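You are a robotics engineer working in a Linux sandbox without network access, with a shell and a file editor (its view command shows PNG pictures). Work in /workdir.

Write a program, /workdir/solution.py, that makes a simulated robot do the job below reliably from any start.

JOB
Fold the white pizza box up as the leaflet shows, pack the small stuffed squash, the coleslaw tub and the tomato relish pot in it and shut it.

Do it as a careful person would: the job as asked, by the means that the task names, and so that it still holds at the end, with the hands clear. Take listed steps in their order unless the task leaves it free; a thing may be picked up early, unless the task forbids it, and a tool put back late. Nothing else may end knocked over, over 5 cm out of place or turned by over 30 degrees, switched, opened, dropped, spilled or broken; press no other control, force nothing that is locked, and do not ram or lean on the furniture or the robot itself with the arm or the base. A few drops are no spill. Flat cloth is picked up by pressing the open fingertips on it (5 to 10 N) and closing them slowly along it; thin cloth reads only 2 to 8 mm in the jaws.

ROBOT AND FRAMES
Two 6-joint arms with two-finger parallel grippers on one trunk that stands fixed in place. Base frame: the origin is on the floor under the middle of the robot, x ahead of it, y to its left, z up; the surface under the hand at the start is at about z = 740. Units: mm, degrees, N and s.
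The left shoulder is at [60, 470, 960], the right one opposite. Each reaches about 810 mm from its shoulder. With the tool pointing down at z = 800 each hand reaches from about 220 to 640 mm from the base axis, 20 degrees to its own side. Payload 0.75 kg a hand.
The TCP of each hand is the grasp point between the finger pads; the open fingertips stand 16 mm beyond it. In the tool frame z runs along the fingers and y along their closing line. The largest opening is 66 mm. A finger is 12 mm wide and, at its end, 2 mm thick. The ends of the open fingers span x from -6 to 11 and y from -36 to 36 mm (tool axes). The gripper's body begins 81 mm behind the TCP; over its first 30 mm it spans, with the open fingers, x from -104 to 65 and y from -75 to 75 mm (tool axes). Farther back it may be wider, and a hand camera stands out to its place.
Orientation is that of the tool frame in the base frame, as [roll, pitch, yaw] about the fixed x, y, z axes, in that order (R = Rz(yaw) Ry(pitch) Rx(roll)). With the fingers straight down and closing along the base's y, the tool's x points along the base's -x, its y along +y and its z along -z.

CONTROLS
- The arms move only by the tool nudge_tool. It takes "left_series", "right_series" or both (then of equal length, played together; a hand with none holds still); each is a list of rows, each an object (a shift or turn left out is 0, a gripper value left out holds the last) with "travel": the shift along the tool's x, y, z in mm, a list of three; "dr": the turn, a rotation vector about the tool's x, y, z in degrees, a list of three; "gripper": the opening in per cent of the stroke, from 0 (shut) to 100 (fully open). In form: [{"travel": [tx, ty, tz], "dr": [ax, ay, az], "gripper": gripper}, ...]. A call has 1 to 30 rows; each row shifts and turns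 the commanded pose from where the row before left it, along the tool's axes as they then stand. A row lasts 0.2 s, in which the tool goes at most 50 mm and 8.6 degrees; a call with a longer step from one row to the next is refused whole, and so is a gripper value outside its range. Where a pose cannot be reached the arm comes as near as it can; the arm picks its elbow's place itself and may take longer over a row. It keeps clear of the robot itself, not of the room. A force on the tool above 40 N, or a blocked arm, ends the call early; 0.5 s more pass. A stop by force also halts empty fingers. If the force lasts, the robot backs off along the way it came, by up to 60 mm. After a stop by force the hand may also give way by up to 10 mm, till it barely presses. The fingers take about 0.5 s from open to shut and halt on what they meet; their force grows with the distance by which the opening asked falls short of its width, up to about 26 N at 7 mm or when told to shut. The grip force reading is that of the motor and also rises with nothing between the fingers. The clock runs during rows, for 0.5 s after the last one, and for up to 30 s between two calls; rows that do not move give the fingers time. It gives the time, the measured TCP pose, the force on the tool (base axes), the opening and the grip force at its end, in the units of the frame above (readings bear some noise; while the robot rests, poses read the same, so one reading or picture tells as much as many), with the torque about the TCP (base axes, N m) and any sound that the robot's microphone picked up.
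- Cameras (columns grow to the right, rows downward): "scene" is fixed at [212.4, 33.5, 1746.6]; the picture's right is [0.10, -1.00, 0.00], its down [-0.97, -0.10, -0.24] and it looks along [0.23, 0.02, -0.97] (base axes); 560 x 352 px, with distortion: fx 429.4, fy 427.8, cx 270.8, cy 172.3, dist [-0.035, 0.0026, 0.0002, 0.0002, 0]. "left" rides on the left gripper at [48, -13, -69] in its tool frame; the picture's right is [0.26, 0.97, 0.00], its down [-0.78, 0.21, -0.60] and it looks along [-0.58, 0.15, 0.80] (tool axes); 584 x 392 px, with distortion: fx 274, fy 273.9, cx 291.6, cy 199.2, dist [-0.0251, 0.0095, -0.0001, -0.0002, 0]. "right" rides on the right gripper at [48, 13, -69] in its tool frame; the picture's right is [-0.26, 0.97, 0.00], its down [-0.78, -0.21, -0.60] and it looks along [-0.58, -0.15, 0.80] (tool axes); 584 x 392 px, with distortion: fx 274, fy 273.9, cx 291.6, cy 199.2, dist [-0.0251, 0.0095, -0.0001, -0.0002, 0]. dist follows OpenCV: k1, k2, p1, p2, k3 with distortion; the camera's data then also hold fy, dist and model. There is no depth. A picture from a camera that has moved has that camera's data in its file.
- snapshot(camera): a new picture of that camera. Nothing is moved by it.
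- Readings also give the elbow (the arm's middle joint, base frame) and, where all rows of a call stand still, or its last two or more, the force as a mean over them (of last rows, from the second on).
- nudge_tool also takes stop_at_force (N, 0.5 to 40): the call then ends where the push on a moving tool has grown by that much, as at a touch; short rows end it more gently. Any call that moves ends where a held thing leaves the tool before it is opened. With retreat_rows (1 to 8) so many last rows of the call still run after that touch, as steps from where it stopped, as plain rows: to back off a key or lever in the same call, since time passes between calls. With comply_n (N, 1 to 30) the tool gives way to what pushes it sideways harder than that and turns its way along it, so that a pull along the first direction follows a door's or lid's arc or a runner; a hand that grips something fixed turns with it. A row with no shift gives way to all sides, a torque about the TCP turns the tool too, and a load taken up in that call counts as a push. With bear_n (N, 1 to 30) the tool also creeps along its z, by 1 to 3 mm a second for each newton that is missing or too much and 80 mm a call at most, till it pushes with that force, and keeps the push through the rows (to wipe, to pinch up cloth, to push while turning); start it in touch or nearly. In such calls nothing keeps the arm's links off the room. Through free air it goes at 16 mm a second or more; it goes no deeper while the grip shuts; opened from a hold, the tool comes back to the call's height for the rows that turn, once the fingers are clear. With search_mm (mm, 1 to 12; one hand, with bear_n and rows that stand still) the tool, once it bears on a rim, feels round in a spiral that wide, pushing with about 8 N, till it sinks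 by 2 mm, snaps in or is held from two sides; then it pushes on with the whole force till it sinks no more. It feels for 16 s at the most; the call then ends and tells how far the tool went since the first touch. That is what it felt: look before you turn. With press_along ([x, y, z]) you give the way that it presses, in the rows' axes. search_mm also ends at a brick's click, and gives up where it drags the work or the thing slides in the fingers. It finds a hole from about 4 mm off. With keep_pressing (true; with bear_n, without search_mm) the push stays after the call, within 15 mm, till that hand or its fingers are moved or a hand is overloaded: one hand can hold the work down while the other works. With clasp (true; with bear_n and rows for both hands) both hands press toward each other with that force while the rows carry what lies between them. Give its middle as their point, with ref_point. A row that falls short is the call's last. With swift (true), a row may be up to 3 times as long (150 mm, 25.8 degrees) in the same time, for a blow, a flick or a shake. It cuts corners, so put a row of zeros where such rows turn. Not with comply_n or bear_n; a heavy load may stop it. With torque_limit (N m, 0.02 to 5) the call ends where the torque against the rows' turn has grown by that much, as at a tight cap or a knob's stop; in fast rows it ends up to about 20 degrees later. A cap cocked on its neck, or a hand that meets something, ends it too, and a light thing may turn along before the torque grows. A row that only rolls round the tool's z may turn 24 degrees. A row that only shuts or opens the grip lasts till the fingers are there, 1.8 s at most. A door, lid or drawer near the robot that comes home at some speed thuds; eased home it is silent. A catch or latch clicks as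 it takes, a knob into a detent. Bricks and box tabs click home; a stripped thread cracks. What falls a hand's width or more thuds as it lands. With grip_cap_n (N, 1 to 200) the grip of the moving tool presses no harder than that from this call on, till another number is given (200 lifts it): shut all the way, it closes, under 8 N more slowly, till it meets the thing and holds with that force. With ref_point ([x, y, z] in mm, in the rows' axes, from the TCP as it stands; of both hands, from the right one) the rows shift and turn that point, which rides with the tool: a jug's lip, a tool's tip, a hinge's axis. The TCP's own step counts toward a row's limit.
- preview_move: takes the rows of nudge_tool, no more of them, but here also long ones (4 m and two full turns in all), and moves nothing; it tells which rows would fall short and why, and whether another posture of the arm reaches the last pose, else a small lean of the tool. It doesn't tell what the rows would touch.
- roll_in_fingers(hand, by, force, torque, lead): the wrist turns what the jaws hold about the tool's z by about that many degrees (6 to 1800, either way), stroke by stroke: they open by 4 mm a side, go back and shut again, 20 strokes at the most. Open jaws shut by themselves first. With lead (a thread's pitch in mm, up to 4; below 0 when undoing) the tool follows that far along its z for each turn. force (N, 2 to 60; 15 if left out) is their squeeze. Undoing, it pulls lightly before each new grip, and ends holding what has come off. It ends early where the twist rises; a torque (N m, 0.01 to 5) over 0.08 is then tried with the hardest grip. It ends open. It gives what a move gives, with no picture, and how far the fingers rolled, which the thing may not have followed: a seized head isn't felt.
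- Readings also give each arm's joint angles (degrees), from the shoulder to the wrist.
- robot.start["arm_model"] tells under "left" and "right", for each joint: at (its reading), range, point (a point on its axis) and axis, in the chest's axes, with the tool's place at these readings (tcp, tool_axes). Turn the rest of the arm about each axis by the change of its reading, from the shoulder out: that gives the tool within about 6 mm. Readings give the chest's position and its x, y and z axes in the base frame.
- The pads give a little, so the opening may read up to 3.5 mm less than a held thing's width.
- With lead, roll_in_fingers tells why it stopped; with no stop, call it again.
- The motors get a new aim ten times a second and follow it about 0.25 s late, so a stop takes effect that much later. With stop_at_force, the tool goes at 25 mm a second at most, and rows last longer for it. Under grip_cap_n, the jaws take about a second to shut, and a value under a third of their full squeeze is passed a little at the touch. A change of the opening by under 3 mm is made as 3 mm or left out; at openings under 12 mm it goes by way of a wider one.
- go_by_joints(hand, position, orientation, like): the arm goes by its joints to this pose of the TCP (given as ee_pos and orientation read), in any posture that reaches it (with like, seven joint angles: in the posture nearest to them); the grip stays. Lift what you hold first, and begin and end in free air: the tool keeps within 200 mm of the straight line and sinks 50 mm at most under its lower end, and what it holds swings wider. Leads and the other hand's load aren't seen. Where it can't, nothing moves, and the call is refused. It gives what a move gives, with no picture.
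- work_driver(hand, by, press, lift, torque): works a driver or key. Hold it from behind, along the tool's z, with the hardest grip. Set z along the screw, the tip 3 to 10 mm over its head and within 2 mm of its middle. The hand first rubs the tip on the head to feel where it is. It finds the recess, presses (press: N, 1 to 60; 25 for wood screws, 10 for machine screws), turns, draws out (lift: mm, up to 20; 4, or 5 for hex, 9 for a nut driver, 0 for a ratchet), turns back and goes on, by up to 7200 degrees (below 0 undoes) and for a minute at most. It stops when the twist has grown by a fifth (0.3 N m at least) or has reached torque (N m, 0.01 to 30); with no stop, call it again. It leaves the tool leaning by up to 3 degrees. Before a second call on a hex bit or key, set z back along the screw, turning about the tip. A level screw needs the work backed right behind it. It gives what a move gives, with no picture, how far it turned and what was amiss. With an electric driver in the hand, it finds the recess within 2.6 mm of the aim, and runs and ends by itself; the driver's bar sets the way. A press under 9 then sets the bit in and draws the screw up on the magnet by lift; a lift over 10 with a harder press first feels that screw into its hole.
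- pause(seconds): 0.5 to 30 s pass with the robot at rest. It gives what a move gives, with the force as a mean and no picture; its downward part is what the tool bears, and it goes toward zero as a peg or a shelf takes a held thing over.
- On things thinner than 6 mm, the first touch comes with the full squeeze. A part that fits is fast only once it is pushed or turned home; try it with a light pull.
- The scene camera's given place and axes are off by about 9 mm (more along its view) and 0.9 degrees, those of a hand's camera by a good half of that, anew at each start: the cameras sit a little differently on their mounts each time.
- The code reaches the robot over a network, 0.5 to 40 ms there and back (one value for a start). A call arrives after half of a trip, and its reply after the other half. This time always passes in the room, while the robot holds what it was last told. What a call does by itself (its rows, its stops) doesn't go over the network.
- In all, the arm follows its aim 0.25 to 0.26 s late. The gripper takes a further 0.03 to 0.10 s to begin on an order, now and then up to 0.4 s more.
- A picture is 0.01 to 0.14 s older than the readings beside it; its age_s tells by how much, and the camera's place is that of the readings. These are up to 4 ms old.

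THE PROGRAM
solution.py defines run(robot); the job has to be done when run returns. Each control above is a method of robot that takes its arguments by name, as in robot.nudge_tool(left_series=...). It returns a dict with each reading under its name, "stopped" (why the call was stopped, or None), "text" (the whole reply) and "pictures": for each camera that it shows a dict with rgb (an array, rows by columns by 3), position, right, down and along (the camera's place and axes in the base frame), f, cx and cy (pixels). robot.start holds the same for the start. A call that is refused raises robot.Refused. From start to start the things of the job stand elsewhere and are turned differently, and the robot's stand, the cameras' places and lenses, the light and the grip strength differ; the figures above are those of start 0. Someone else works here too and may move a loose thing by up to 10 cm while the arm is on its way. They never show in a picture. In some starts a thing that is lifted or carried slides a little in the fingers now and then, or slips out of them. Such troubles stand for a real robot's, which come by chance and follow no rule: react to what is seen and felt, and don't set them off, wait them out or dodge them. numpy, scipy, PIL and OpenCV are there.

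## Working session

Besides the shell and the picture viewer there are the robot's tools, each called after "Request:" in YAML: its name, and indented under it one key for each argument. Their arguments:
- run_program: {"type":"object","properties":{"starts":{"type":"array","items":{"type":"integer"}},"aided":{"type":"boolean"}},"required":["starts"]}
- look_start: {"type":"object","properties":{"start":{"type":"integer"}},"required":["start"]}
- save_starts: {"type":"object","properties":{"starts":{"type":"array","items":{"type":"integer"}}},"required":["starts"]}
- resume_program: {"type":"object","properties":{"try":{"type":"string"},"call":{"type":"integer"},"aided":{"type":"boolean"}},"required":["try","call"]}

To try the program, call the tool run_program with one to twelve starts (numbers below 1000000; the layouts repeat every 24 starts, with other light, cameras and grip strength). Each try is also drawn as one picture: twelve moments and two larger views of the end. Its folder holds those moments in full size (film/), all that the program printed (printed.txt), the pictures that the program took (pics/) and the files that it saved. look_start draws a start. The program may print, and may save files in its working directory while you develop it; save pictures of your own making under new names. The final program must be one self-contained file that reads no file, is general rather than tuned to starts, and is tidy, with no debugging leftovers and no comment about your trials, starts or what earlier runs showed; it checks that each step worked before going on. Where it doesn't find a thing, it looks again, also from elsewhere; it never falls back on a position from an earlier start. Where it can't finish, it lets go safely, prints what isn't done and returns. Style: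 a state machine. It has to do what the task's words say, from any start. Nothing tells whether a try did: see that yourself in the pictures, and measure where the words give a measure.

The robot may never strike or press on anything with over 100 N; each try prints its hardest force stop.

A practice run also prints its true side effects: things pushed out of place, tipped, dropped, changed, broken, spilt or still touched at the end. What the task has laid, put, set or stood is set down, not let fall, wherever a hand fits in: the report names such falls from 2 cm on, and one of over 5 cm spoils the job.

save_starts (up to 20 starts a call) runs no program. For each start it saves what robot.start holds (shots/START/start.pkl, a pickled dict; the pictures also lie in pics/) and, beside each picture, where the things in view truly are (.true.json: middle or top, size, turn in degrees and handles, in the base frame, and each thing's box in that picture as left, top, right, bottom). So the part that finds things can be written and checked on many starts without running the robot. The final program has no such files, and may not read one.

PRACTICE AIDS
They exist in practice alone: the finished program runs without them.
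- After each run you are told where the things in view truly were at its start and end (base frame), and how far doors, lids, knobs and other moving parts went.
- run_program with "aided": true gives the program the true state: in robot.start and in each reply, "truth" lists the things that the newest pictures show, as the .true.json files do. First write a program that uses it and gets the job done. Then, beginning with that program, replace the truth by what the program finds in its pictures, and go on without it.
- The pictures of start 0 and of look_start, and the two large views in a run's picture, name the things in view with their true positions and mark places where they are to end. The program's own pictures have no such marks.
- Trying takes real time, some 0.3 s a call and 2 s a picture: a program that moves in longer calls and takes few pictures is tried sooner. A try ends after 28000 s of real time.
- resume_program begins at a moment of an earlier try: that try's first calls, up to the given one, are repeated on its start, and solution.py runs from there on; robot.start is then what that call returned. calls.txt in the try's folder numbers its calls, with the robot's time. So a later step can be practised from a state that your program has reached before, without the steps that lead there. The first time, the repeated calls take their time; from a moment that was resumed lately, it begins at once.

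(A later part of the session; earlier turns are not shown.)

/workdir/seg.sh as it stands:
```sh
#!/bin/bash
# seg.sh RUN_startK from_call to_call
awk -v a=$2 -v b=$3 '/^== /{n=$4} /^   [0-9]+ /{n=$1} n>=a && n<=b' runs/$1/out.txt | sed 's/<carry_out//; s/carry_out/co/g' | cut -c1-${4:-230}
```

```bash
cd /workdir; ./seg.sh 105_start89 0 60 260; grep -n "PRINT\|CAL\|offsets" runs/105_start89/out.txt | cut -c1-300
```

```text
== survey call 0 t 0 cpu 0 angles 
   1 park:436<see_from_above l e [-1.7 -1.1 -1.5] tip [86.1 540.3 248.5] F [3.8 1.4 1.0] op 66.1/0 r e [-2.2 0.6 -4.6] tip [-156.9 -509.8 245.4] F [3.4 -0.8 0.5] op 66.1/0 box 366,-7 13
  LOOK 1 scene 197 0.89 blur 0.4 moved [-49.2 129.6] 12.9 err [1.7 -14.1] -0.1 rise -2.5 [0.8 0.6] 0.8s
   3 travel:430<calibrate r e [-0.5 6.4 4.6] tip [-43.2 -160.0 174.6] F [-3.7 -2.3 -0.5] op 66.1/0 box 366,-7 13
   5 travel:430<calibrate r e [-0.4 2.1 1.9] tip [-97.2 -59.4 171.8] F [-3.6 -2.9 -0.3] op 66.1/0 box 366,-7 13
   7 travel:430<calibrate r e [0.3 0.1 -1.2] tip [66.1 -120.7 148.8] F [-5.2 -2.3 -0.8] op 66.1/0 box 366,-7 13
   9 travel:430<calibrate r e [-1.6 2.0 -1.4] tip [0.1 -42.2 93.7] F [2.9 4.1 -1.9] op 66.1/0 box 366,-7 13
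   11 travel:430<calibrate r e [0.4 -0.8 0.7] tip [2.0 -44.8 95.8] F [-0.7 -1.0 0.7] op 66.1/0 box 366,-7 13
   13 travel:430<calibrate r e [0.1 0.3 1.8] tip [-36.7 2.2 151.8] F [-4.6 -4.5 -1.2] op 66.1/0 box 366,-7 13
  CAL right ['131 0.93 0.8', '266 0.97 0.7', '105 0.96 0.8', '72 0.98 1.7', '66 0.96 1.7', '120 0.90 1.0'] [49.1 8.7 -69.8]
  offsets [0.0 0.1 -0.3 -0.1 -1.2 -0.6] [-3.5 -4.1 -3.3] res [[-0.2, -0.3, -0.0], [-0.0, 0.0, -0.2], [-0.9, -0.2, -0.3], [1.2, 0.9, -0.1], [0.5, -0.1, 0.8], [-0.3, -0.2, -0.0]] err [1.4 -4.6 0.0] 0.0482297001760319
   15 travel:430<look_behind r e [-1.7 -1.1 -2.2] tip [-96.5 -455.7 247.8] F [2.3 -0.5 -0.2] op 66.1/0 box 366,-7 13
   17 park:436<see_from_above r e [0.7 -0.7 -0.6] tip [-154.2 -511.8 249.4] F [4.1 -1.0 1.1] op 66.1/0 box 366,-7 13
  LOOK 9 scene 198 0.89 blur 0.5 moved [0.0 -0.0] -0.0 err [1.7 -14.1] -0.1 rise 0.1 [0.7 0.6] 0.1s
== raise_sides call 18 t 36 cpu 4 angles 
 CARRY Drag [0.0 -72.0 2.8] [368.4 -11.2] 13 -> [380.4 -211.2] 13
   19 travel:430<approach r e [-1.9 7.1 3.6] tip [-0.2 -69.5 86.4] F [-4.1 -4.1 0.3] op 66.1/0 box 366,-7 13
  LOOK 10 right 70 0.93 blur 1.3 moved [0.7 0.3] 0.0 err [2.1 -4.4] 0.1 rise 0.1 [0.1 -0.0] 0.1s
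   21 carry:1069<g r e [-1.6 2.0 0.5] tip [0.5 -74.5 11.3] F [-0.4 -0.0 1.2] op 66.1/0 box 366,-7 13
   22 touch:1356<carry r e [-1.4 0.1 -0.6] tip [0.7 -76.3 2.2] F [1.4 1.4 13.8] op 66.1/0 box 366,-7 13
   23 carry:1072<g r e [-0.6 -1.4 -0.3] tip [-15.3 -139.6 2.5] F [2.8 3.2 2.8] op 66.1/0 box 375,-144 15
   24 withdraw:1341<carry r e [-1.3 2.0 -0.2] tip [-15.9 -136.0 82.6] F [0.5 0.6 -2.2] op 66.1/0 box 375,-144 15
  LOOK 11 right 88 0.93 blur 0.8 moved [12.3 62.7] 1.8 err [2.2 -4.1] -0.2 rise -0.6 [0.1 0.1] 0.2s
 STEP Stroke {'crease': 'fs', 'finger': -1, 'middle': array([101.5, -45.0, 2.8])} margin 25 at [378.2 -147.4] 15 cpu 0.3
   26 travel:430<approach r e [0.0 -1.6 -1.1] tip [96.1 -50.8 76.8] F [-6.0 -3.1 1.2] op 66.1/0 box 375,-144 15
  LOOK 12 right 86 0.98 blur 1.6 moved [0.3 0.1] -0.1 err [2.6 -4.0] -0.3 rise -0.1 [-0.0 -0.1] 0.1s
   28 home_in:408<land r e [0.4 -1.1 -0.9] tip [90.9 -50.5 12.7] F [-6.5 -1.4 1.4] op 66.1/0 box 375,-144 15
   29 rock:1543<land r e [0.1 -1.0 -0.6] tip [90.9 -50.4 7.2] F [3.6 1.4 24.3] op 65.4/0 box 375,-144 15
   30 rock:1545<land r e [-1.7 -1.4 -1.4] tip [88.8 -50.4 1.7] F [8.7 2.9 12.3] op 65.4/0 box 375,-144 15
  LOOK 13 right 42 0.93 blur 1.4 moved [-0.4 0.7] -0.1 err [2.2 -3.3] -0.4 rise 0.0 [-0.1 0.0] 0.0s
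   32 load:1557<land r e [-1.0 -2.0 0.8] tip [88.5 -50.8 3.4] F [3.6 -1.3 25.2] op 64.6/0 box 375,-144 15
   33 bend:1575 r e [-1.0 -2.2 0.2] tip [89.2 -51.2 3.1] F [4.4 -0.1 22.5] op 62.3/9 box 374,-144 15
   34 bend:1576 r e [-0.6 -2.5 0.3] tip [88.7 -51.5 3.1] F [9.9 2.8 19.9] op 61.9/10 fs=14 box 374,-144 15
   35 bend:1579 r e [-1.0 -2.5 0.3] tip [88.6 -51.5 3.1] F [5.7 0.5 23.4] op 60.4/10 fs=28 box 374,-144 15
   36 bend:1579 r e [0.0 -3.2 -1.0] tip [95.9 -52.2 3.3] F [4.7 -0.6 21.6] op 52.4/8 fs=38 box 371,-145 15
   37 straighten:1607 r e [2.4 -1.2 0.5] tip [96.8 -50.1 2.9] F [-6.0 -3.2 28.0] op 66.1/1 fs=17 box 370,-146 15
   38 withdraw:1341 r e [-0.5 -1.2 -10.9] tip [89.3 -51.3 77.0] F [0.2 1.1 -2.5] op 65.7/0 box 370,-144 15
  LOOK 14 right 59 0.97 blur 1.3 moved [-4.6 1.2] -0.1 err [2.5 -3.4] -0.5 rise -0.0 [0.1 -0.0] fs 17(17)~1.7 ffe 0(0)~0.9 fbe 1(0)~5.0 0.3s
== raise_sides call 39 t 70 cpu 5 angles fs=17
 STEP Stroke {'crease': 'fs', 'finger': -1, 'middle': array([101.5, -45.0, 2.8])} margin 29 at [373.3 -146.7] 14 cpu 0.0
   40 travel:430<approach r e [-1.2 -0.7 -2.7] tip [95.1 -49.9 75.1] F [-6.1 -1.2 0.7] op 65.7/0 box 370,-144 15
  LOOK 15 right 56 0.97 blur 1.5 moved [-0.2 0.4] -0.0 err [2.2 -3.0] -0.6 rise 0.2 [0.0 -0.1] fbe 0(0)~4.9 0.2s
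   42 home_in:408<land r e [1.2 1.2 -0.0] tip [91.3 -47.8 13.7] F [-6.4 -2.1 1.6] op 65.7/0 box 370,-144 15
   43 home_in:412<land r e [1.2 0.9 0.9] tip [91.2 -48.1 14.9] F [1.4 0.4 -1.2] op 65.7/0 box 370,-144 15
   44 home_in:412<land r e [-2.5 -0.9 -5.1] tip [87.5 -49.8 8.8] F [7.2 2.9 -1.6] op 65.7/0 box 370,-144 15
   45 rock:1543<land r e [-1.6 -1.4 0.5] tip [88.8 -50.3 8.3] F [-4.5 -1.6 23.9] op 65.0/0 box 370,-144 15
   46 rock:1545<land r e [-2.9 -1.3 0.0] tip [87.1 -50.1 3.2] F [7.4 3.1 13.0] op 65.4/0 box 370,-144 15
  LOOK 16 right 34 0.82 blur 1.4 moved [0.6 0.4] -0.1 err [2.9 -2.7] -0.6 rise 0.1 [0.1 -0.0] fbe 0(0)~4.0 0.1s
   48 load:1557<land r e [-2.9 -2.1 0.3] tip [86.5 -50.2 3.1] F [-0.3 -1.3 23.7] op 65.7/0 box 368,-145 15
   49 bend:1575 r e [-2.3 -2.3 -0.1] tip [86.5 -50.2 2.7] F [5.9 1.0 25.9] op 61.6/9 box 369,-145 15
   50 bend:1576 r e [-3.4 -2.6 0.1] tip [86.8 -49.1 2.9] F [8.3 1.4 20.4] op 58.5/5 fs=40 box 368,-145 14
   51 bend:1579 r e [-3.6 -3.0 0.1] tip [88.3 -49.7 3.3] F [5.6 0.5 20.1] op 53.2/7 fs=62 box 367,-145 14
   52 bend:1579 r e [-1.8 -2.3 0.8] tip [90.8 -49.1 4.8] F [5.6 1.0 20.8] op 46.4/7 fs=82 box 367,-145 14
   53 straighten:1607 r e [-1.6 -0.3 0.5] tip [90.0 -47.6 2.7] F [-0.9 -0.8 21.8] op 65.4/0 fs=40 box 367,-145 14
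   54 withdraw:1341 r e [-3.5 -2.1 -5.7] tip [82.5 -49.9 82.2] F [0.5 0.2 -2.8] op 65.7/0 box 368,-144 14
  LOOK 17 right 42 0.78 blur 1.7 moved [-3.0 -0.2] -0.3 err [1.9 -3.4] 0.0 rise -0.5 [-0.0 0.1] fs 40(40)~1.2 ffe 1(0)~0.7 fbe -1(0)~4.6 0.3s
== raise_sides call 55 t 92 cpu 6 angles fs=40
 STEP Stroke {'crease': 'fs', 'finger': -1, 'middle': array([101.5, -45.0, 2.8])} margin 36 at [370.6 -146.8] 14 cpu 0.0
   56 travel:430<approach r e [-1.0 -2.2 -3.4] tip [80.5 -50.4 74.4] F [6.7 2.5 -0.7] op 65.7/0 box 368,-144 14
  LOOK 18 right 42 0.78 blur 1.5 moved [-0.2 -0.6] 0.0 err [1.7 -4.0] 0.1 rise -0.1 [0.0 -0.0] fbe -1(0)~4.1 0.1s
   58 home_in:408<land r e [1.9 2.3 2.4] tip [77.3 -46.4 11.0] F [4.3 1.3 -0.8] op 65.7/0 box 368,-144 14
   59 home_in:412<land r e [-0.0 0.9 0.5] tip [75.3 -48.2 9.4] F [0.3 0.1 -0.1] op 65.7/0 box 368,-144 14
   60 touch:1356<land r e [-1.5 -0.1 -0.7] tip [73.9 -49.2 2.3] F [3.5 2.0 18.5] op 65.4/0 box 368,-144 14
  LOOK 19 right 33 0.82 blur 1.0 moved [0.6 0.6] -0.1 err [2.2 -3.4] -0.0 rise -0.3 [0.2 -0.1] fbe -1(0)~3.6 0.0s
10:  CAL right ['131 0.93 0.8', '266 0.97 0.7', '105 0.96 0.8', '72 0.98 1.7', '66 0.96 1.7', '120 0.90 1.0'] [49.1 8.7 -69.8]
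11:  offsets [0.0 0.1 -0.3 -0.1 -1.2 -0.6] [-3.5 -4.1 -3.3] res [[-0.2, -0.3, -0.0], [-0.0, 0.0, -0.2], [-0.9, -0.2, -0.3], [1.2, 0.9, -0.1], [0.5, -0.1, 0.8], [-0.3, -0.2, -0.0]] err [1.4 -4.6 0.0] 0.0482297001760319
540:  CAL left ['62 0.65 1.0', '71 0.72 0.8', '67 0.67 0.7', '84 0.65 0.9', '48 0.64 1.5', '88 0.66 1.2'] [45.1 -10.4 -77.5]
541:  offsets [-0.8 -0.4 0.7 1.5 -0.5 -2.1] [-1.7 -10.2 -0.4] res [[-1.6, 0.3, 1.8], [1.3, -0.4, 0.0], [0.2, -1.2, 0.2], [0.1, 0.8, -0.3], [1.9, 1.0, -3.8], [-2.1, -0.7, 0.6]] err [2.0 -5.6 0.0] 0.5350244834546576
730:PRINT tuck lid: the lid would not come down
765:PRINT tuck lid: the lid would not come down
802:PRINT tuck lid: the lid would not come down
838:PRINT tuck lid: the lid would not come down
877:PRINT tuck lid: the lid would not come down
902:PRINT tuck lid: the lid would not come down
927:PRINT tuck lid: the lid would not come down
951:PRINT tuck lid: the lid would not come down
976:PRINT tuck lid: the lid would not come down
1000:PRINT tuck lid: the lid would not come down
1025:PRINT tuck lid: the lid would not come down
1027:PRINT Not done: the job got no further than 'tuck lid'.
```

```bash
cd /workdir; cat src/b_arm.py
```

```text
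# ---------------------------------------------------------------- arms

OPEN = 66.0
UPPER_ARM, FOREARM, HAND_LENGTH, ELBOW_OFFSET = 305.94, 300.0, 200.0, 11.31
SHOULDER = {1: vec(60, -470, 960), -1: vec(60, 470, 960)}
JOINT_LOW = vec(-174, -103, 25, -174, 8, -174)
JOINT_HIGH = vec(174, 69, 176, 174, 125, 174)
BACKLASH = vec(.14, .66, .4, .1, .2, .15)
COMPLIANCE = vec(.8, .17, .3, .6, .25, 1.5)  # degrees per N m
PLATFORM_FRONT, PLATFORM_TOP = 172.0, 842.0
HULL = np.array([(x, y * s, z) for x, y, z in [(3, 36, 15), (0, 49, -30), (0, 58, -55), (0, 76, -81), (40, 53, -81),
                                                (57, 10, -81), (-40, 53, -81), (-104, 35, -105), (-104, 35, -160),
                                                (70, 50, -160)] for s in (-1, 1)], float)


def off_platform(points):
    """How far points are from the platform that the robot stands on."""
    return np.maximum(points[..., 0] - PLATFORM_FRONT, 3 * (points[..., 2] - PLATFORM_TOP))


def fingertip(finger, width):
    """End of a finger (+1 or -1 along the tool's y, 0 midway) in the tool frame."""
    return vec(3.1, finger * width / 2, 14.6)


def nominal_mount(side):
    """Place and axes (right, down, along) of a hand's camera in the tool frame."""
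    axes = np.array([[-.259 * side, .966, 0], [-.776, -.208 * side, -.596], [-.576, -.154 * side, .803]])
    return vec(48, 13 * side, -69), squared_up(axes.T)


class Way(NamedTuple):
    """A waypoint: where a fingertip is to be, and how the hand stands and pushes there."""
    point: np.ndarray
    axes: np.ndarray
    width: float = OPEN
    finger: int = 0
    push: np.ndarray = NOWHERE
    grip: float = None  # the opening to ask for, where it is less than the width held

    def tcp(self):
        return self.point - self.axes @ fingertip(self.finger, self.width)

    def shifted(self, by):
        return self._replace(point=self.point + by)

    def placed(self, box):
        """This waypoint of the box's frame in the room."""
        return self._replace(point=box.at(*self.point), axes=box.axes @ self.axes, push=box.axes @ self.push)


def forward(side, joints):
    q = np.moveaxis(joints, -1, 0)
    waist = about(2, side * q[0])
    elbow = SHOULDER[side] + UPPER_ARM * (waist @ about(1, q[1] + ELBOW_OFFSET))[..., 2]
    forearm = waist @ about(1, q[1] + q[2])
    axes = forearm @ about(2, side * q[3]) @ about(1, q[4]) @ about(2, side * q[5])
    return elbow + FOREARM * forearm[..., 2] + HAND_LENGTH * axes[..., 2], axes


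def inverse(side, tcp, axes):
    """Joint angles for a pose or an array of poses; out of reach, the elbow comes out straight."""
    wrist = tcp - HAND_LENGTH * axes[..., 2] - SHOULDER[side]
    waist = atand(wrist[..., 1], wrist[..., 0])
    c = np.clip((norm(wrist) ** 2 - UPPER_ARM ** 2 - FOREARM ** 2) / (2 * UPPER_ARM * FOREARM), -1, 1)
    bend = np.degrees(np.arccos(c))
    upper = atand(norm(wrist[..., :2]), wrist[..., 2]) - atand(FOREARM * sind(bend), UPPER_ARM + FOREARM * c)
    m = np.swapaxes(about(2, waist) @ about(1, upper + bend), -1, -2) @ axes
    return np.stack([side * waist, upper - ELBOW_OFFSET, bend + ELBOW_OFFSET,
                     side * atand(m[..., 1, 2], m[..., 0, 2]),
                     np.degrees(np.arccos(np.clip(m[..., 2, 2], -1, 1))),
                     side * atand(m[..., 2, 1], -m[..., 2, 0])], -1)


def sag(side, q, push):
    """How far the joints must be driven on for the fingertips to push with this force."""
    tcp = forward(side, q)[0]
    levers = np.array([forward(side, q + step)[0] - tcp for step in np.eye(6) * .01])
    return COMPLIANCE * (levers @ push) / 1000 / np.radians(.01)


class Aim(NamedTuple):
    """What a hand has been told."""
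    joints: np.ndarray
    sent: tuple
    width: float
    grip: float
    play: np.ndarray = np.zeros(6)
    sag: np.ndarray = np.zeros(6)
    push: np.ndarray = NOWHERE


class Hand:
    """One arm: its readings, its calibration and the rows that take it along waypoints."""

    def __init__(self, name, reading):
        self.name = name
        self.side = 1 if name == "right" else -1
        self.camera = nominal_mount(self.side)
        self.offsets, self.shift = np.zeros(6), NOWHERE
        self.calibrated = False
        self.amends, self.twist = NOWHERE, np.eye(3)  # what the last picture or touch adds to the calibration
        self.caution = 0  # reach that is given up after moves have fallen short
        self.read(reading)
        self.restart()

    def read(self, reading):
        self.reading = (vec(*reading[self.name + "_ee_pos"]),
                        Rotation.from_euler("xyz", reading[self.name + "_orientation"], degrees=True).as_matrix())
        self.opening, self.squeeze = reading[self.name + "_opening"], reading[self.name + "_gripper_force"]
        self.force = vec(*reading[self.name + "_contact_force"])
        self.joints = inverse(self.side, *self.reading)

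    def restart(self):
        """After a stop the robot takes the measured pose as its command."""
        self.aim = Aim(self.joints, self.reading, self.opening, self.opening)
        self.bias, self.bias_known = np.zeros(6), np.zeros(6, bool)

    def pose(self, joints=None):
        tcp, axes = forward(self.side, (self.joints if joints is None else joints) + self.offsets)
        return tcp + self.shift + self.amends, self.twist @ axes

    def solve(self, tcp, axes):
        return inverse(self.side, tcp - self.shift - self.amends, self.twist.T @ axes) - self.offsets

    def spare(self, tcps, axes):
        """About how many mm the joints have to spare along a row of poses, or along each of many rows."""
        q = self.solve(tcps, axes)
        read_tcps, read_axes = forward(self.side, q)
        spare = np.minimum(np.minimum(q - JOINT_LOW, JOINT_HIGH - q) * [3, 6, 1.7, 2, 2, 2],
                           off_platform(read_tcps[..., None, :] + HULL @ np.swapaxes(read_axes, -1, -2)).min(-1)[..., None] - 2)
        wrist = q[..., 4] * np.exp(1j * np.radians(q[..., 3]))  # it must not pass through straight between two poses
        bend = np.abs(wrist[..., :-1, None] + np.diff(wrist)[..., None] * [.25, .5, .75]).min((-2, -1), initial=90)
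        flips = np.abs(np.diff(q, axis=-2)).max((-2, -1), initial=0) > 150
        return np.minimum(spare.min((-2, -1)), 4 * (bend - JOINT_LOW[4])) - self.caution - 500 * flips

    def within_reach(self, way):
        """The waypoint, drawn toward the shoulder as far as the arm's length demands."""
        inward = unit((SHOULDER[self.side] - way.point) * [1, 1, 0])
        nearer = (way.shifted(inward * by) for by in range(0, 150, 6))
        return next((near for near in nearer if self.solve(near.tcp(), near.axes)[2] > JOINT_LOW[2] + 2), way)

    def raised(self, by):
        """The hand has turned out to be so much higher than was thought."""
        self.amends = self.amends + Z * by

    def tip(self, finger=0, joints=None):
        tcp, axes = self.pose(joints)
        return tcp + axes @ fingertip(finger, self.opening)

    def here(self):
        """The present aim as a waypoint."""
        tcp, axes = self.pose(self.aim.joints)
        return Way(tcp + axes @ fingertip(0, self.aim.width), axes, self.aim.width,
                   grip=self.aim.grip if self.aim.grip < self.aim.width - 3 else None)

    def calibrate(self, sightings, box, known):
        """Fit the joints' offsets to pairs of joint readings and fits of a box that lay still. Returns that box.

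        Unless its place is known, it is taken to lie where the readings put it on average.
        """
        relative = [(fit.box.local(fit.view.pivot), fit.box.axes.T @ fit.view.axes @ self.camera[1].T, 1 / max(fit.blur, 1.5))
                    for _, fit in sightings]
        read = np.mean([forward(self.side, joints)[0] for joints, _ in sightings], 0)

        def misfit(x):
            there, poses = box.moved(x[9:11], x[11]), [forward(self.side, joints + x[:6]) for joints, _ in sightings]
            errors = [weight * np.append(there.at(*tcp) - pose[0] - x[6:9], 3 * rotvec(there.axes @ axes @ pose[1].T))
                      for (tcp, axes, weight), pose in zip(relative, poses)]
            away = np.mean([tcp for tcp, _ in poses], 0) + x[6:9] - read
            return np.concatenate([*errors, x[:6] / [1.5, 3, 3, 3, 3, 4], x[6:9] / 20, x[9:] * [1, 1, 4] if known else away[:2]])

        result = least_squares(misfit, np.zeros(12), loss="soft_l1", f_scale=1.5)
        if np.sqrt(np.mean(result.fun[:6 * len(sightings)] ** 2)) > 2.5:
            raise Setback(f"the {self.name} camera's pictures disagree")
        self.offsets, self.shift, self.calibrated = result.x[:6], result.x[6:9], True
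        self.amends, self.twist = NOWHERE, np.eye(3)
        return box.moved(result.x[9:11], result.x[11])

    def learn_bias(self, gain=.6):
        """At rest in free air, what the joints lag by beyond their play is added to later commands."""
        if norm(self.force) < 9:
            lag, taken_up = inverse(self.side, *self.aim.sent) - self.joints - self.bias, np.abs(self.aim.play) > .95 * BACKLASH
            play = np.where(taken_up, self.aim.play, np.clip(lag, -BACKLASH, BACKLASH))
            self.bias = self.bias + np.where(self.bias_known, gain, 1) * (lag - play)
            self.bias_known = self.bias_known | taken_up

    def close_in(self):
        """Have the next row drive the joints through their play to the aim."""
        self.learn_bias(1)
        short = self.aim.joints - self.joints
        self.aim = self.aim._replace(play=np.where(np.abs(short) > BACKLASH / 6 + .03, np.sign(short) * BACKLASH, self.aim.play))

    def settle(self, push):
        """Take the pose that the hand has got to as its aim, and what it was told beyond that as this push."""
        self.aim = self.aim._replace(joints=self.joints, width=self.opening, push=push, sag=sag(self.side, self.joints, push))
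        self.bias = inverse(self.side, *self.aim.sent) - self.joints - self.aim.play - self.aim.sag

    def rows(self, ways, step, swing):
        """Rows for the waypoints, each with the aim that holds after it."""
        aim, due, rows = self.aim, self.aim.grip, []
        for way in ways:
            start, (tcp, axes) = aim, self.pose(aim.joints)
            spin, point = rotvec(axes.T @ way.axes), tcp + axes @ fingertip(way.finger, aim.width)
            loaded = np.any(way.push) or np.any(aim.push)
            count = max(norm(way.tcp() - tcp) / step, norm(spin) / swing, norm(way.push - aim.push) / 7,
                        abs(way.width - aim.width) / (11 if loaded else OPEN), 1)
            count = int(np.ceil(count - 1e-6))
            for u in np.arange(1, count + 1) / count:
                target = Way(point + u * (way.point - point), axes @ turn(spin * u),
                             start.width + u * (way.width - start.width), way.finger,
                             (1 - u) * start.push + u * way.push)
                row, aim = self._row(aim, target)
                aim = self._with_grip(row, aim, due if way.grip is None else way.grip, 3)
                due = target.width if way.grip is None else way.grip
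                rows.append((row, aim))
        row = {"travel": [0, 0, 0]}
        aim = self._with_grip(row, aim, due, 2)
        return rows + [(row, aim)] * ("gripper" in row)

    def _row(self, aim, way):
        """One row, with the joints' play and sag under the push added to the command."""
        q = self.solve(way.tcp(), way.axes)
        beyond = np.maximum(JOINT_LOW - q, q - JOINT_HIGH)
        if np.any((beyond > 0) & (beyond > np.maximum(JOINT_LOW - aim.joints, aim.joints - JOINT_HIGH) + .2)):
            raise Setback(f"the {self.name} arm does not reach there")
        give = sag(self.side, q, way.push) if np.any(way.push) else np.zeros(6)
        play = np.clip(aim.play + 1.5 * (q - aim.joints), -BACKLASH, BACKLASH)
        play = np.clip(play + 1.5 * (give - aim.sag), -BACKLASH, BACKLASH)
        tcp, axes = forward(self.side, q + give + play + self.bias)
        sent_tcp, sent_axes = aim.sent
        travel, spin = sent_axes.T @ (tcp - sent_tcp), rotvec(sent_axes.T @ axes)
        excess = max(1, norm(spin) / 8.5, norm(travel) / 49)
        travel, spin = travel / excess, spin / excess
        sent = sent_tcp + sent_axes @ travel, sent_axes @ turn(spin)
        return {"travel": travel.tolist(), "dr": spin.tolist()}, Aim(q, sent, way.width, aim.grip, play, give, way.push)

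    @staticmethod
    def _with_grip(row, aim, opening, least):
        opening = OPEN if opening > OPEN - 3.5 else max(opening, 0)
        if abs(opening - aim.grip) < least:
            return aim
        row["gripper"] = float(100 * opening / OPEN)
        return aim._replace(grip=opening)


class Body:
    """Both hands and the robot's calls."""

    def __init__(self, robot):
        self.robot = robot
        self.left, self.right = Hand("left", robot.start), Hand("right", robot.start)
        self.hands = {-1: self.left, 1: self.right}
        self.heard, self.overloaded = "", False

    def _take(self, reply):
        for hand in self.hands.values():
            hand.read(reply)
        self.overloaded = "force" in (reply["stopped"] or "")
        self.heard += "".join(line for line in reply["text"].splitlines() if line.startswith("heard"))

    def wait(self, seconds):
        self._take(self.robot.pause(seconds=seconds))

    def picture(self, camera):
        return self.robot.snapshot(camera=camera)["pictures"][camera]

    def go(self, paths, step=35, swing=8, free=False, **options):
        """Take each hand along its waypoints; tells whether the move ran to its end."""
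        series = {hand: hand.rows(ways, step, swing) for hand, ways in paths.items()}
        length = max(map(len, series.values()))
        for rows in series.values():
            rows += [({"travel": [0, 0, 0]}, rows[-1][1])] * (length - len(rows))
        for first in range(0, length, 30):
            parts = {hand: rows[first:first + 30] for hand, rows in series.items()}
            reply = self.robot.nudge_tool(**{hand.name + "_series": [row for row, _ in rows]
                                             for hand, rows in parts.items()}, **options)
            self._take(reply)
            for hand, rows in parts.items():
                hand.aim = rows[-1][1]
            fell_short = "out of reach" in reply["text"]
            if reply["stopped"] or fell_short:
                for hand in parts:
                    hand.restart()
                    hand.caution += 4 * fell_short
                if fell_short:
                    raise Setback("a move fell short")
                return False
        if free:
            for hand in series:
                hand.learn_bias()
        return True

    def move(self, hand, ways, **options):
        return self.go({hand: ways}, **options)

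    def bear(self, hand, ways, each=3, **options):
        """Waypoints under load, a few to a call, with the robot keeping up the downward push."""
        for first in range(0, len(ways), each):
            part = ways[first:first + each]
            press = -part[-1].push[2]
            keep = {"bear_n": float(press - 4), "press_along": (-part[len(part) // 2].axes[2]).tolist()}
            if not self.move(hand, part, swing=6, **(keep if press >= 18 and hand.aim.push[2] < -12 else {}), **options):
                return False
        return True

    def glide(self, hand, ways, **options):
        """A move through free air, which nothing should stop."""
        if not self.move(hand, ways, free=True, **options):
            raise Setback(f"the {hand.name} hand met something")

    def home_in(self, hand, ways, within=1.5, **options):
        """Glide along the waypoints and take out what the hand then stands beside the last one."""
        self.glide(hand, ways, **options)
        for _ in range(2):
            if norm((hand.pose()[0] - ways[-1].tcp()) * [1, 1, .5]) > within and norm(hand.force) < 9:
                hand.close_in()
                self.move(hand, ways[-1:])

    def route(self, hand, way, height):
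        """Waypoints up to a height above the table, over by the joints, and down to the waypoint."""
        start = hand.here()
        ends = [hand.within_reach(w.shifted(Z * max(0, TABLE + height - w.point[2]))) for w in (start, way)]
        first, last = (np.clip(hand.solve(w.tcp(), w.axes), JOINT_LOW + 1, JOINT_HIGH - 1) for w in ends)
        ways = []
        for u in np.linspace(0, 1, int(np.abs(last - first).max() / 20) + 2):
            tcp, axes = hand.pose(first + u * (last - first))
            point = tcp + axes @ fingertip(0, 0)
            point[2] = max(point[2], min(ends[0].point[2], ends[1].point[2]) - 5)
            ways.append(hand.within_reach(start._replace(point=point, axes=axes)))
        return ways + [way]

    def travel(self, hand, way, height=80):
        if norm(hand.tip(way.finger) - way.point) > 60:
            hand.amends, hand.twist = NOWHERE, np.eye(3)
        self.glide(hand, self.route(hand, way, height) + [way], step=45)

    def park(self, hands, height):
        """Draw hands back in front of their shoulders, clear of the work and of the scene camera's view."""
        spots = {hand: Way(vec(330, -540 * hand.side, 990), lean(0, 0)) for hand in hands}
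        paths = {hand: self.route(hand, way, height) for hand, way in spots.items() if norm(hand.tip() - way.point) > 40}
        if paths and not self.go(paths, step=45, free=True):
            raise Setback("a hand met something")

    def let_go(self):
        """Open the hands that are down at the work and draw them up out of it."""
        for hand in self.hands.values():
            way = hand.here()._replace(grip=None)
            if way.point[2] < TABLE + 230:
                opened = way._replace(width=min(OPEN, hand.opening + 25))
                back = opened.shifted(-30 * way.axes[:, 2])
                try:
                    self.move(hand, [opened, opened, back, back.shifted(Z * 70), back.shifted(Z * 70)._replace(width=OPEN)], step=20)
                except (Setback, self.robot.Refused):
                    hand.restart()
```

```bash
cd /workdir; cat dev/hook.py; sed -n 1,3p runs/105_start89/joints.txt | cut -c1-400; ls runs/105_start89 | head -30
```

```text
# ---- dev hook
import pickle, sys, time, zlib, traceback
np.set_printoptions(precision=1,suppress=True,linewidth=250,formatter={'float':lambda v:'%.1f'%v})
_N={'right side':1,'left side':2,'right front ear':3,'left front ear':4,'right back ear':5,'left back ear':6,'front wall':7,'wall top':8,'inner wall':9,'back wall':10,'lid':11,'right lid wing':12,'left lid wing':13,'lid flap':14}
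_S='B ns fs nfe ffe nbe fbe fw wt iw bw l nw fwg fl'.split()
class D: at={}; calls=0; truth=None; ang=np.zeros(15); shown=np.zeros(15); t=0; box=None; tilt=0; pics=0; z=0; things={}; states=[]; shots=[]; work=None; stop=None; limit=1150
def log(*a):
    with open('out.txt','a') as f: f.write(' '.join(str(x) for x in a)+'\n')
_print=print
def print(*a): log('PRINT',*a)
def _truth(r):
    for t in r.get('truth') or []:
        n=t['name']
        if n=='white pizza box': D.box=Box(vec(*t['centre'][:2],740),wrap(t['yaw']-180)); D.tilt=t['tilt']; D.z=t['centre'][2]
        elif n[16:] in _N and n.startswith('white'): D.ang[_N[n[16:]]]=t['now']
        elif 'centre' in t: D.things[n]=t
def _tr():
    o=[]
    for i in range(15):
        if abs(D.ang[i]-D.shown[i])>=1.5: o.append('%s=%.0f'%(_S[i],D.ang[i])); D.shown[i]=D.ang[i]
    for n,t in D.things.items():
        p=vec(*t['centre'],t.get('tilt',0))
        if n in D.at and norm(p-D.at[n])>2: o.append('%s %.0f,%.0f,%.0f t%.0f'%(n.split()[-1],*p)+(' B%s'%D.box.local(p[:3])[:2] if D.box else '')); D.at[n]=p
        D.at.setdefault(n,p)
    if D.box is not None: o.append('box %.0f,%.0f %.0f'%(*D.box.centre[:2],D.box.yaw)+(' z%.0f t%.0f'%(D.z,D.tilt) if D.tilt or D.z>742 else ''))
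    return ' '.join(o)
def _who():
    f=sys._getframe(2); o=[]
    while f and len(o)<2:
        if f.f_code.co_name not in('go','move','bear','glide','_go','<genexpr>','<listcomp>','_see'): o.append('%s:%d'%(f.f_code.co_name,f.f_lineno) if not o else f.f_code.co_name)
        f=f.f_back
    return '<'.join(o)
_take0=Body._take
def _take(s,r):
    D.calls+=1; D.t=r['time_s']; _take0(s,r); _truth(r); D.last=r
    if r['stopped']: log('  STOP',r['stopped'][:110])
    for l in r['text'].splitlines():
        if l.startswith('heard') or 'out of reach' in l: log('  ',l[:160])
Body._take=_take
_go0=Body.go
def _go(s,paths,*a,**k):
    ok=_go0(s,paths,*a,**k); o=[]
    for h,w in paths.items():
        b=s.box; tb=D.box or b
        o+=[h.name[0],'e',(h.pose()[0]-h.pose(h.aim.joints)[0])@b.axes,'tip',tb.local(h.tip(w[-1].finger)),'F',h.force@b.axes,'op %.1f/%.0f'%(h.opening,D.last[h.name+'_gripper_force'])]
    for h in paths: open('joints.txt','a').write(' '.join(['%d %d %d %d'%(D.calls,h.side,ok,bool(k.get('free')))]+['%.3f'%v for v in (*h.aim.joints,*inverse(h.side,*h.aim.sent),*h.joints,*h.aim.play,*h.aim.sag,*h.force)]+[_who()])+'\n')
    log('   %d %s'%(D.calls,_who()),*o,_tr()); return ok
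Body.go=_go
def _picture(s,c):
    r=s.robot.snapshot(camera=c); D.calls+=1; D.pics+=1; _truth(r); D.pic=r['pictures'][c]; D.cam=c; return D.pic
Body.picture=_picture
_fit0=Workplace.fit
def _fit(s,view,doubts,shapes=()):
    t0=time.process_time(); f=_fit0(s,view,doubts,shapes)
    D.shots.append(dict(n=D.pics,call=D.calls,cam=D.cam,lens={k:v for k,v in D.pic.items() if k!='rgb'},eye=view.eye,axes=view.axes,pivot=view.pivot,box=tuple(s.box),doubts=doubts,truth=D.box and tuple(D.box._replace(angles=D.ang.copy())))); pickle.dump(D.shots,open('shots.pkl','wb'))
    if not f: log('  LOOK %d %s FAILED'%(D.pics,D.cam),_tr()); return f
    b=f.box; o=[]
    for i in range(1,15):
        if s.box.doubts[i]>3 or shapes and i>9 or abs(b.angles[i]-D.ang[i])>4: o.append('%s %.0f(%.0f)~%.1f'%(_S[i],b.angles[i],D.ang[i],b.doubts[i]))
    log('  LOOK %d %s %.0f %.2f blur %.1f'%(D.pics,D.cam,f.score,f.share,f.blur),'moved',s.box.local(b.centre)[:2],'%.1f'%(b.yaw-s.box.yaw),*(['err',D.box.local(b.centre)[:2],'%.1f'%(b.yaw-D.box.yaw)] if D.box else []),'rise %.1f'%(f.view.pivot-view.pivot)[2],rotvec(f.view.axes@view.axes.T)[:2],*o,'%.1fs'%(time.process_time()-t0))
    return f
Workplace.fit=_fit
_note0=Workplace.note
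def _note(s,view,item):
    r=_note0(s,view,item); t=[t for n,t in D.things.items() if item.food.name in n]
    D.spots.append(dict(n=D.pics,cam=D.cam,lens={k:v for k,v in D.pic.items() if k!='rgb'},eye=view.eye,axes=view.axes,pivot=view.pivot,food=item.food.name,foot=item.foot,heading=item.heading,truth=t)); pickle.dump(D.spots,open('spots.pkl','wb'))
    log('  SPOT %d %s %s %.2f'%(D.pics,D.cam,item.food.name,item.score),item.foot,'%.0f'%item.heading,'level',r and r.foot[2],*(['err',item.foot[:2]-t[0]['centre'][:2],'%.0f'%((item.heading-t[0]['yaw'])%180-90)] if t else [])); return r
Workplace.note=_note; D.spots=[]
_cal0=Hand.calibrate
def _cal(s,si,box,known):
    log('  CAL',s.name,[('%.0f %.2f %.1f'%(f.score,f.share,f.blur)) for _,f in si],s.camera[0]); b=_cal0(s,si,box,known)
    log('  offsets',s.offsets,s.shift,'res',[np.round(b.at(*f.box.local(f.view.pivot))-s.pose(j)[0],1).tolist() for j,f in si],'err',D.box and D.box.local(b.centre),D.box and b.yaw-D.box.yaw); return b
Hand.calibrate=_cal
_choose0=Workplace.choose
def _choose(s,tasks,later=()):
    t0=time.process_time(); st=_choose0(s,tasks,later)
    if not st: log(' NOSTEP',type(tasks[0][0]).__name__); return st
    log(' STEP',type(st).__name__,{k:(_S[v.panel] if k=='crease' else v) for k,v in vars(st).items() if k in('crease','finger','corner','middle','x','pick','place','wing')},'margin %.0f'%st.margin(s,Places.of(s.box))[0],'at',s.box.centre[:2],'%.0f'%s.box.yaw,'cpu %.1f'%(time.process_time()-t0)); return st
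Workplace.choose=_choose
for _c in (Drag,Slide):
    def _wrap(f):
        def g(s,work,path): log(' CARRY',type(s).__name__,s.way.point,work.box.centre[:2],'%.0f'%work.box.yaw,'->',path[-1].centre[:2],'%.0f'%path[-1].yaw); return f(s,work,path)
        return g
    _c.carry=_wrap(_c.carry)
def _state(name,f):
    def g(s):
        log('== %s call %d t %.0f cpu %.0f'%(name,D.calls,D.t,time.process_time()),'angles',' '.join('%s=%.0f'%(_S[i],a) for i,a in enumerate(s.work.box.angles) if a>3))
        w=s.work; r,room=w.robot,w.room; w.robot=w.room=None
        if room is not None and not getattr(D,'room',0): D.room=1; pickle.dump(vars(room),open('room.pkl','wb'))
        D.states.append((D.calls,name,_plain(s),D.ang.copy())); w.robot,w.room=r,room; pickle.dump(D.states,open('states.pkl','wb'))
        if name==D.stop or D.calls>D.limit: return 'done'
        return f(s)
    return g
def _plain(o):
    if isinstance(o,(Job,Workplace,Hand)): return ('obj',type(o).__name__,{k:_plain(v) for k,v in vars(o).items() if k!='hands'})
    if isinstance(o,tuple) and hasattr(o,'_fields'): return ('nt',type(o).__name__,[_plain(v) for v in o])
    if isinstance(o,dict): return ('dict','',[(_plain(k),_plain(v)) for k,v in o.items()])
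    return copy.deepcopy(o)
def _unplain(o):
    if isinstance(o,tuple) and len(o)==3 and isinstance(o[0],str):
        if o[0]=='dict': return {_unplain(k):_unplain(v) for k,v in o[2]}
        c=globals()[o[1]]
        if o[0]=='nt': return c(*map(_unplain,o[2]))
        x=c.__new__(c); vars(x).update({k:_unplain(v) for k,v in o[2].items()}); return x
    if isinstance(o,dict): return {k:_unplain(v) for k,v in o.items()}
    return o
for _n,_f in list(vars(Job).items()):
    if callable(_f) and _f.__code__.co_argcount==1 and not _n.startswith('_') and _n not in ('locked',): setattr(Job,_n,_state(_n,_f))
RESUME=None
def run(robot):
    _truth(robot.start)
    try:
        if RESUME:
            import base64
            (D.calls,name,st,D.ang),room=min(pickle.loads(zlib.decompress(base64.b64decode(RESUME))),key=lambda r:norm(_unplain(r[0][2]).work.right.reading[0]-robot.start['right_ee_pos'])); D.limit=D.calls+D.more; old=_unplain(st); job=Job(robot); w=old.work
            w.robot=robot; w.hands={-1:w.left,1:w.right}; w.room=Room.__new__(Room); vars(w.room).update(room)
            for k,v in vars(job.work).items(): vars(w).setdefault(k,v)
            job.work=w; job.run(name)
        else: Job(robot).run()
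    except Exception: log(traceback.format_exc())
    log('END call %d t %.0f cpu %.0f'%(D.calls,D.t,time.process_time()),' '.join('%s=%.0f'%(_S[i],a) for i,a in enumerate(D.ang) if a>3))
1 -1 1 1 -14.376 -13.517 115.271 0.000 78.246 -14.376 -14.516 -14.177 115.671 -0.008 78.046 -14.526 -14.539 -13.818 115.853 0.422 77.970 -14.727 -0.140 -0.660 0.400 -0.008 -0.200 -0.150 0.000 0.000 0.000 0.000 0.000 0.000 3.800 1.400 1.000 park:436<see_from_above
1 1 1 1 -14.376 -13.517 115.271 0.000 78.246 -14.376 -14.516 -14.177 115.671 0.069 78.046 -14.526 -15.434 -13.358 116.032 1.523 77.948 -15.757 -0.140 -0.660 0.400 0.069 -0.200 -0.150 0.000 0.000 0.000 0.000 0.000 0.000 3.400 -0.800 0.500 park:436<see_from_above
3 1 1 1 47.235 21.772 86.800 -5.913 79.632 -34.219 48.433 22.272 85.638 -7.367 80.130 -32.988 48.407 21.685 86.040 -6.838 79.985 -33.254 0.140 0.660 -0.400 -0.100 0.200 -0.150 0.000 0.000 0.000 0.000 0.000 0.000 -3.100 -3.100 -0.500 travel:430<calibrate
calls.txt
film
film.png
joints.txt
out.txt
pics
printed.txt
room.pkl
shots.pkl
solution.py
spots.pkl
states.pkl
```

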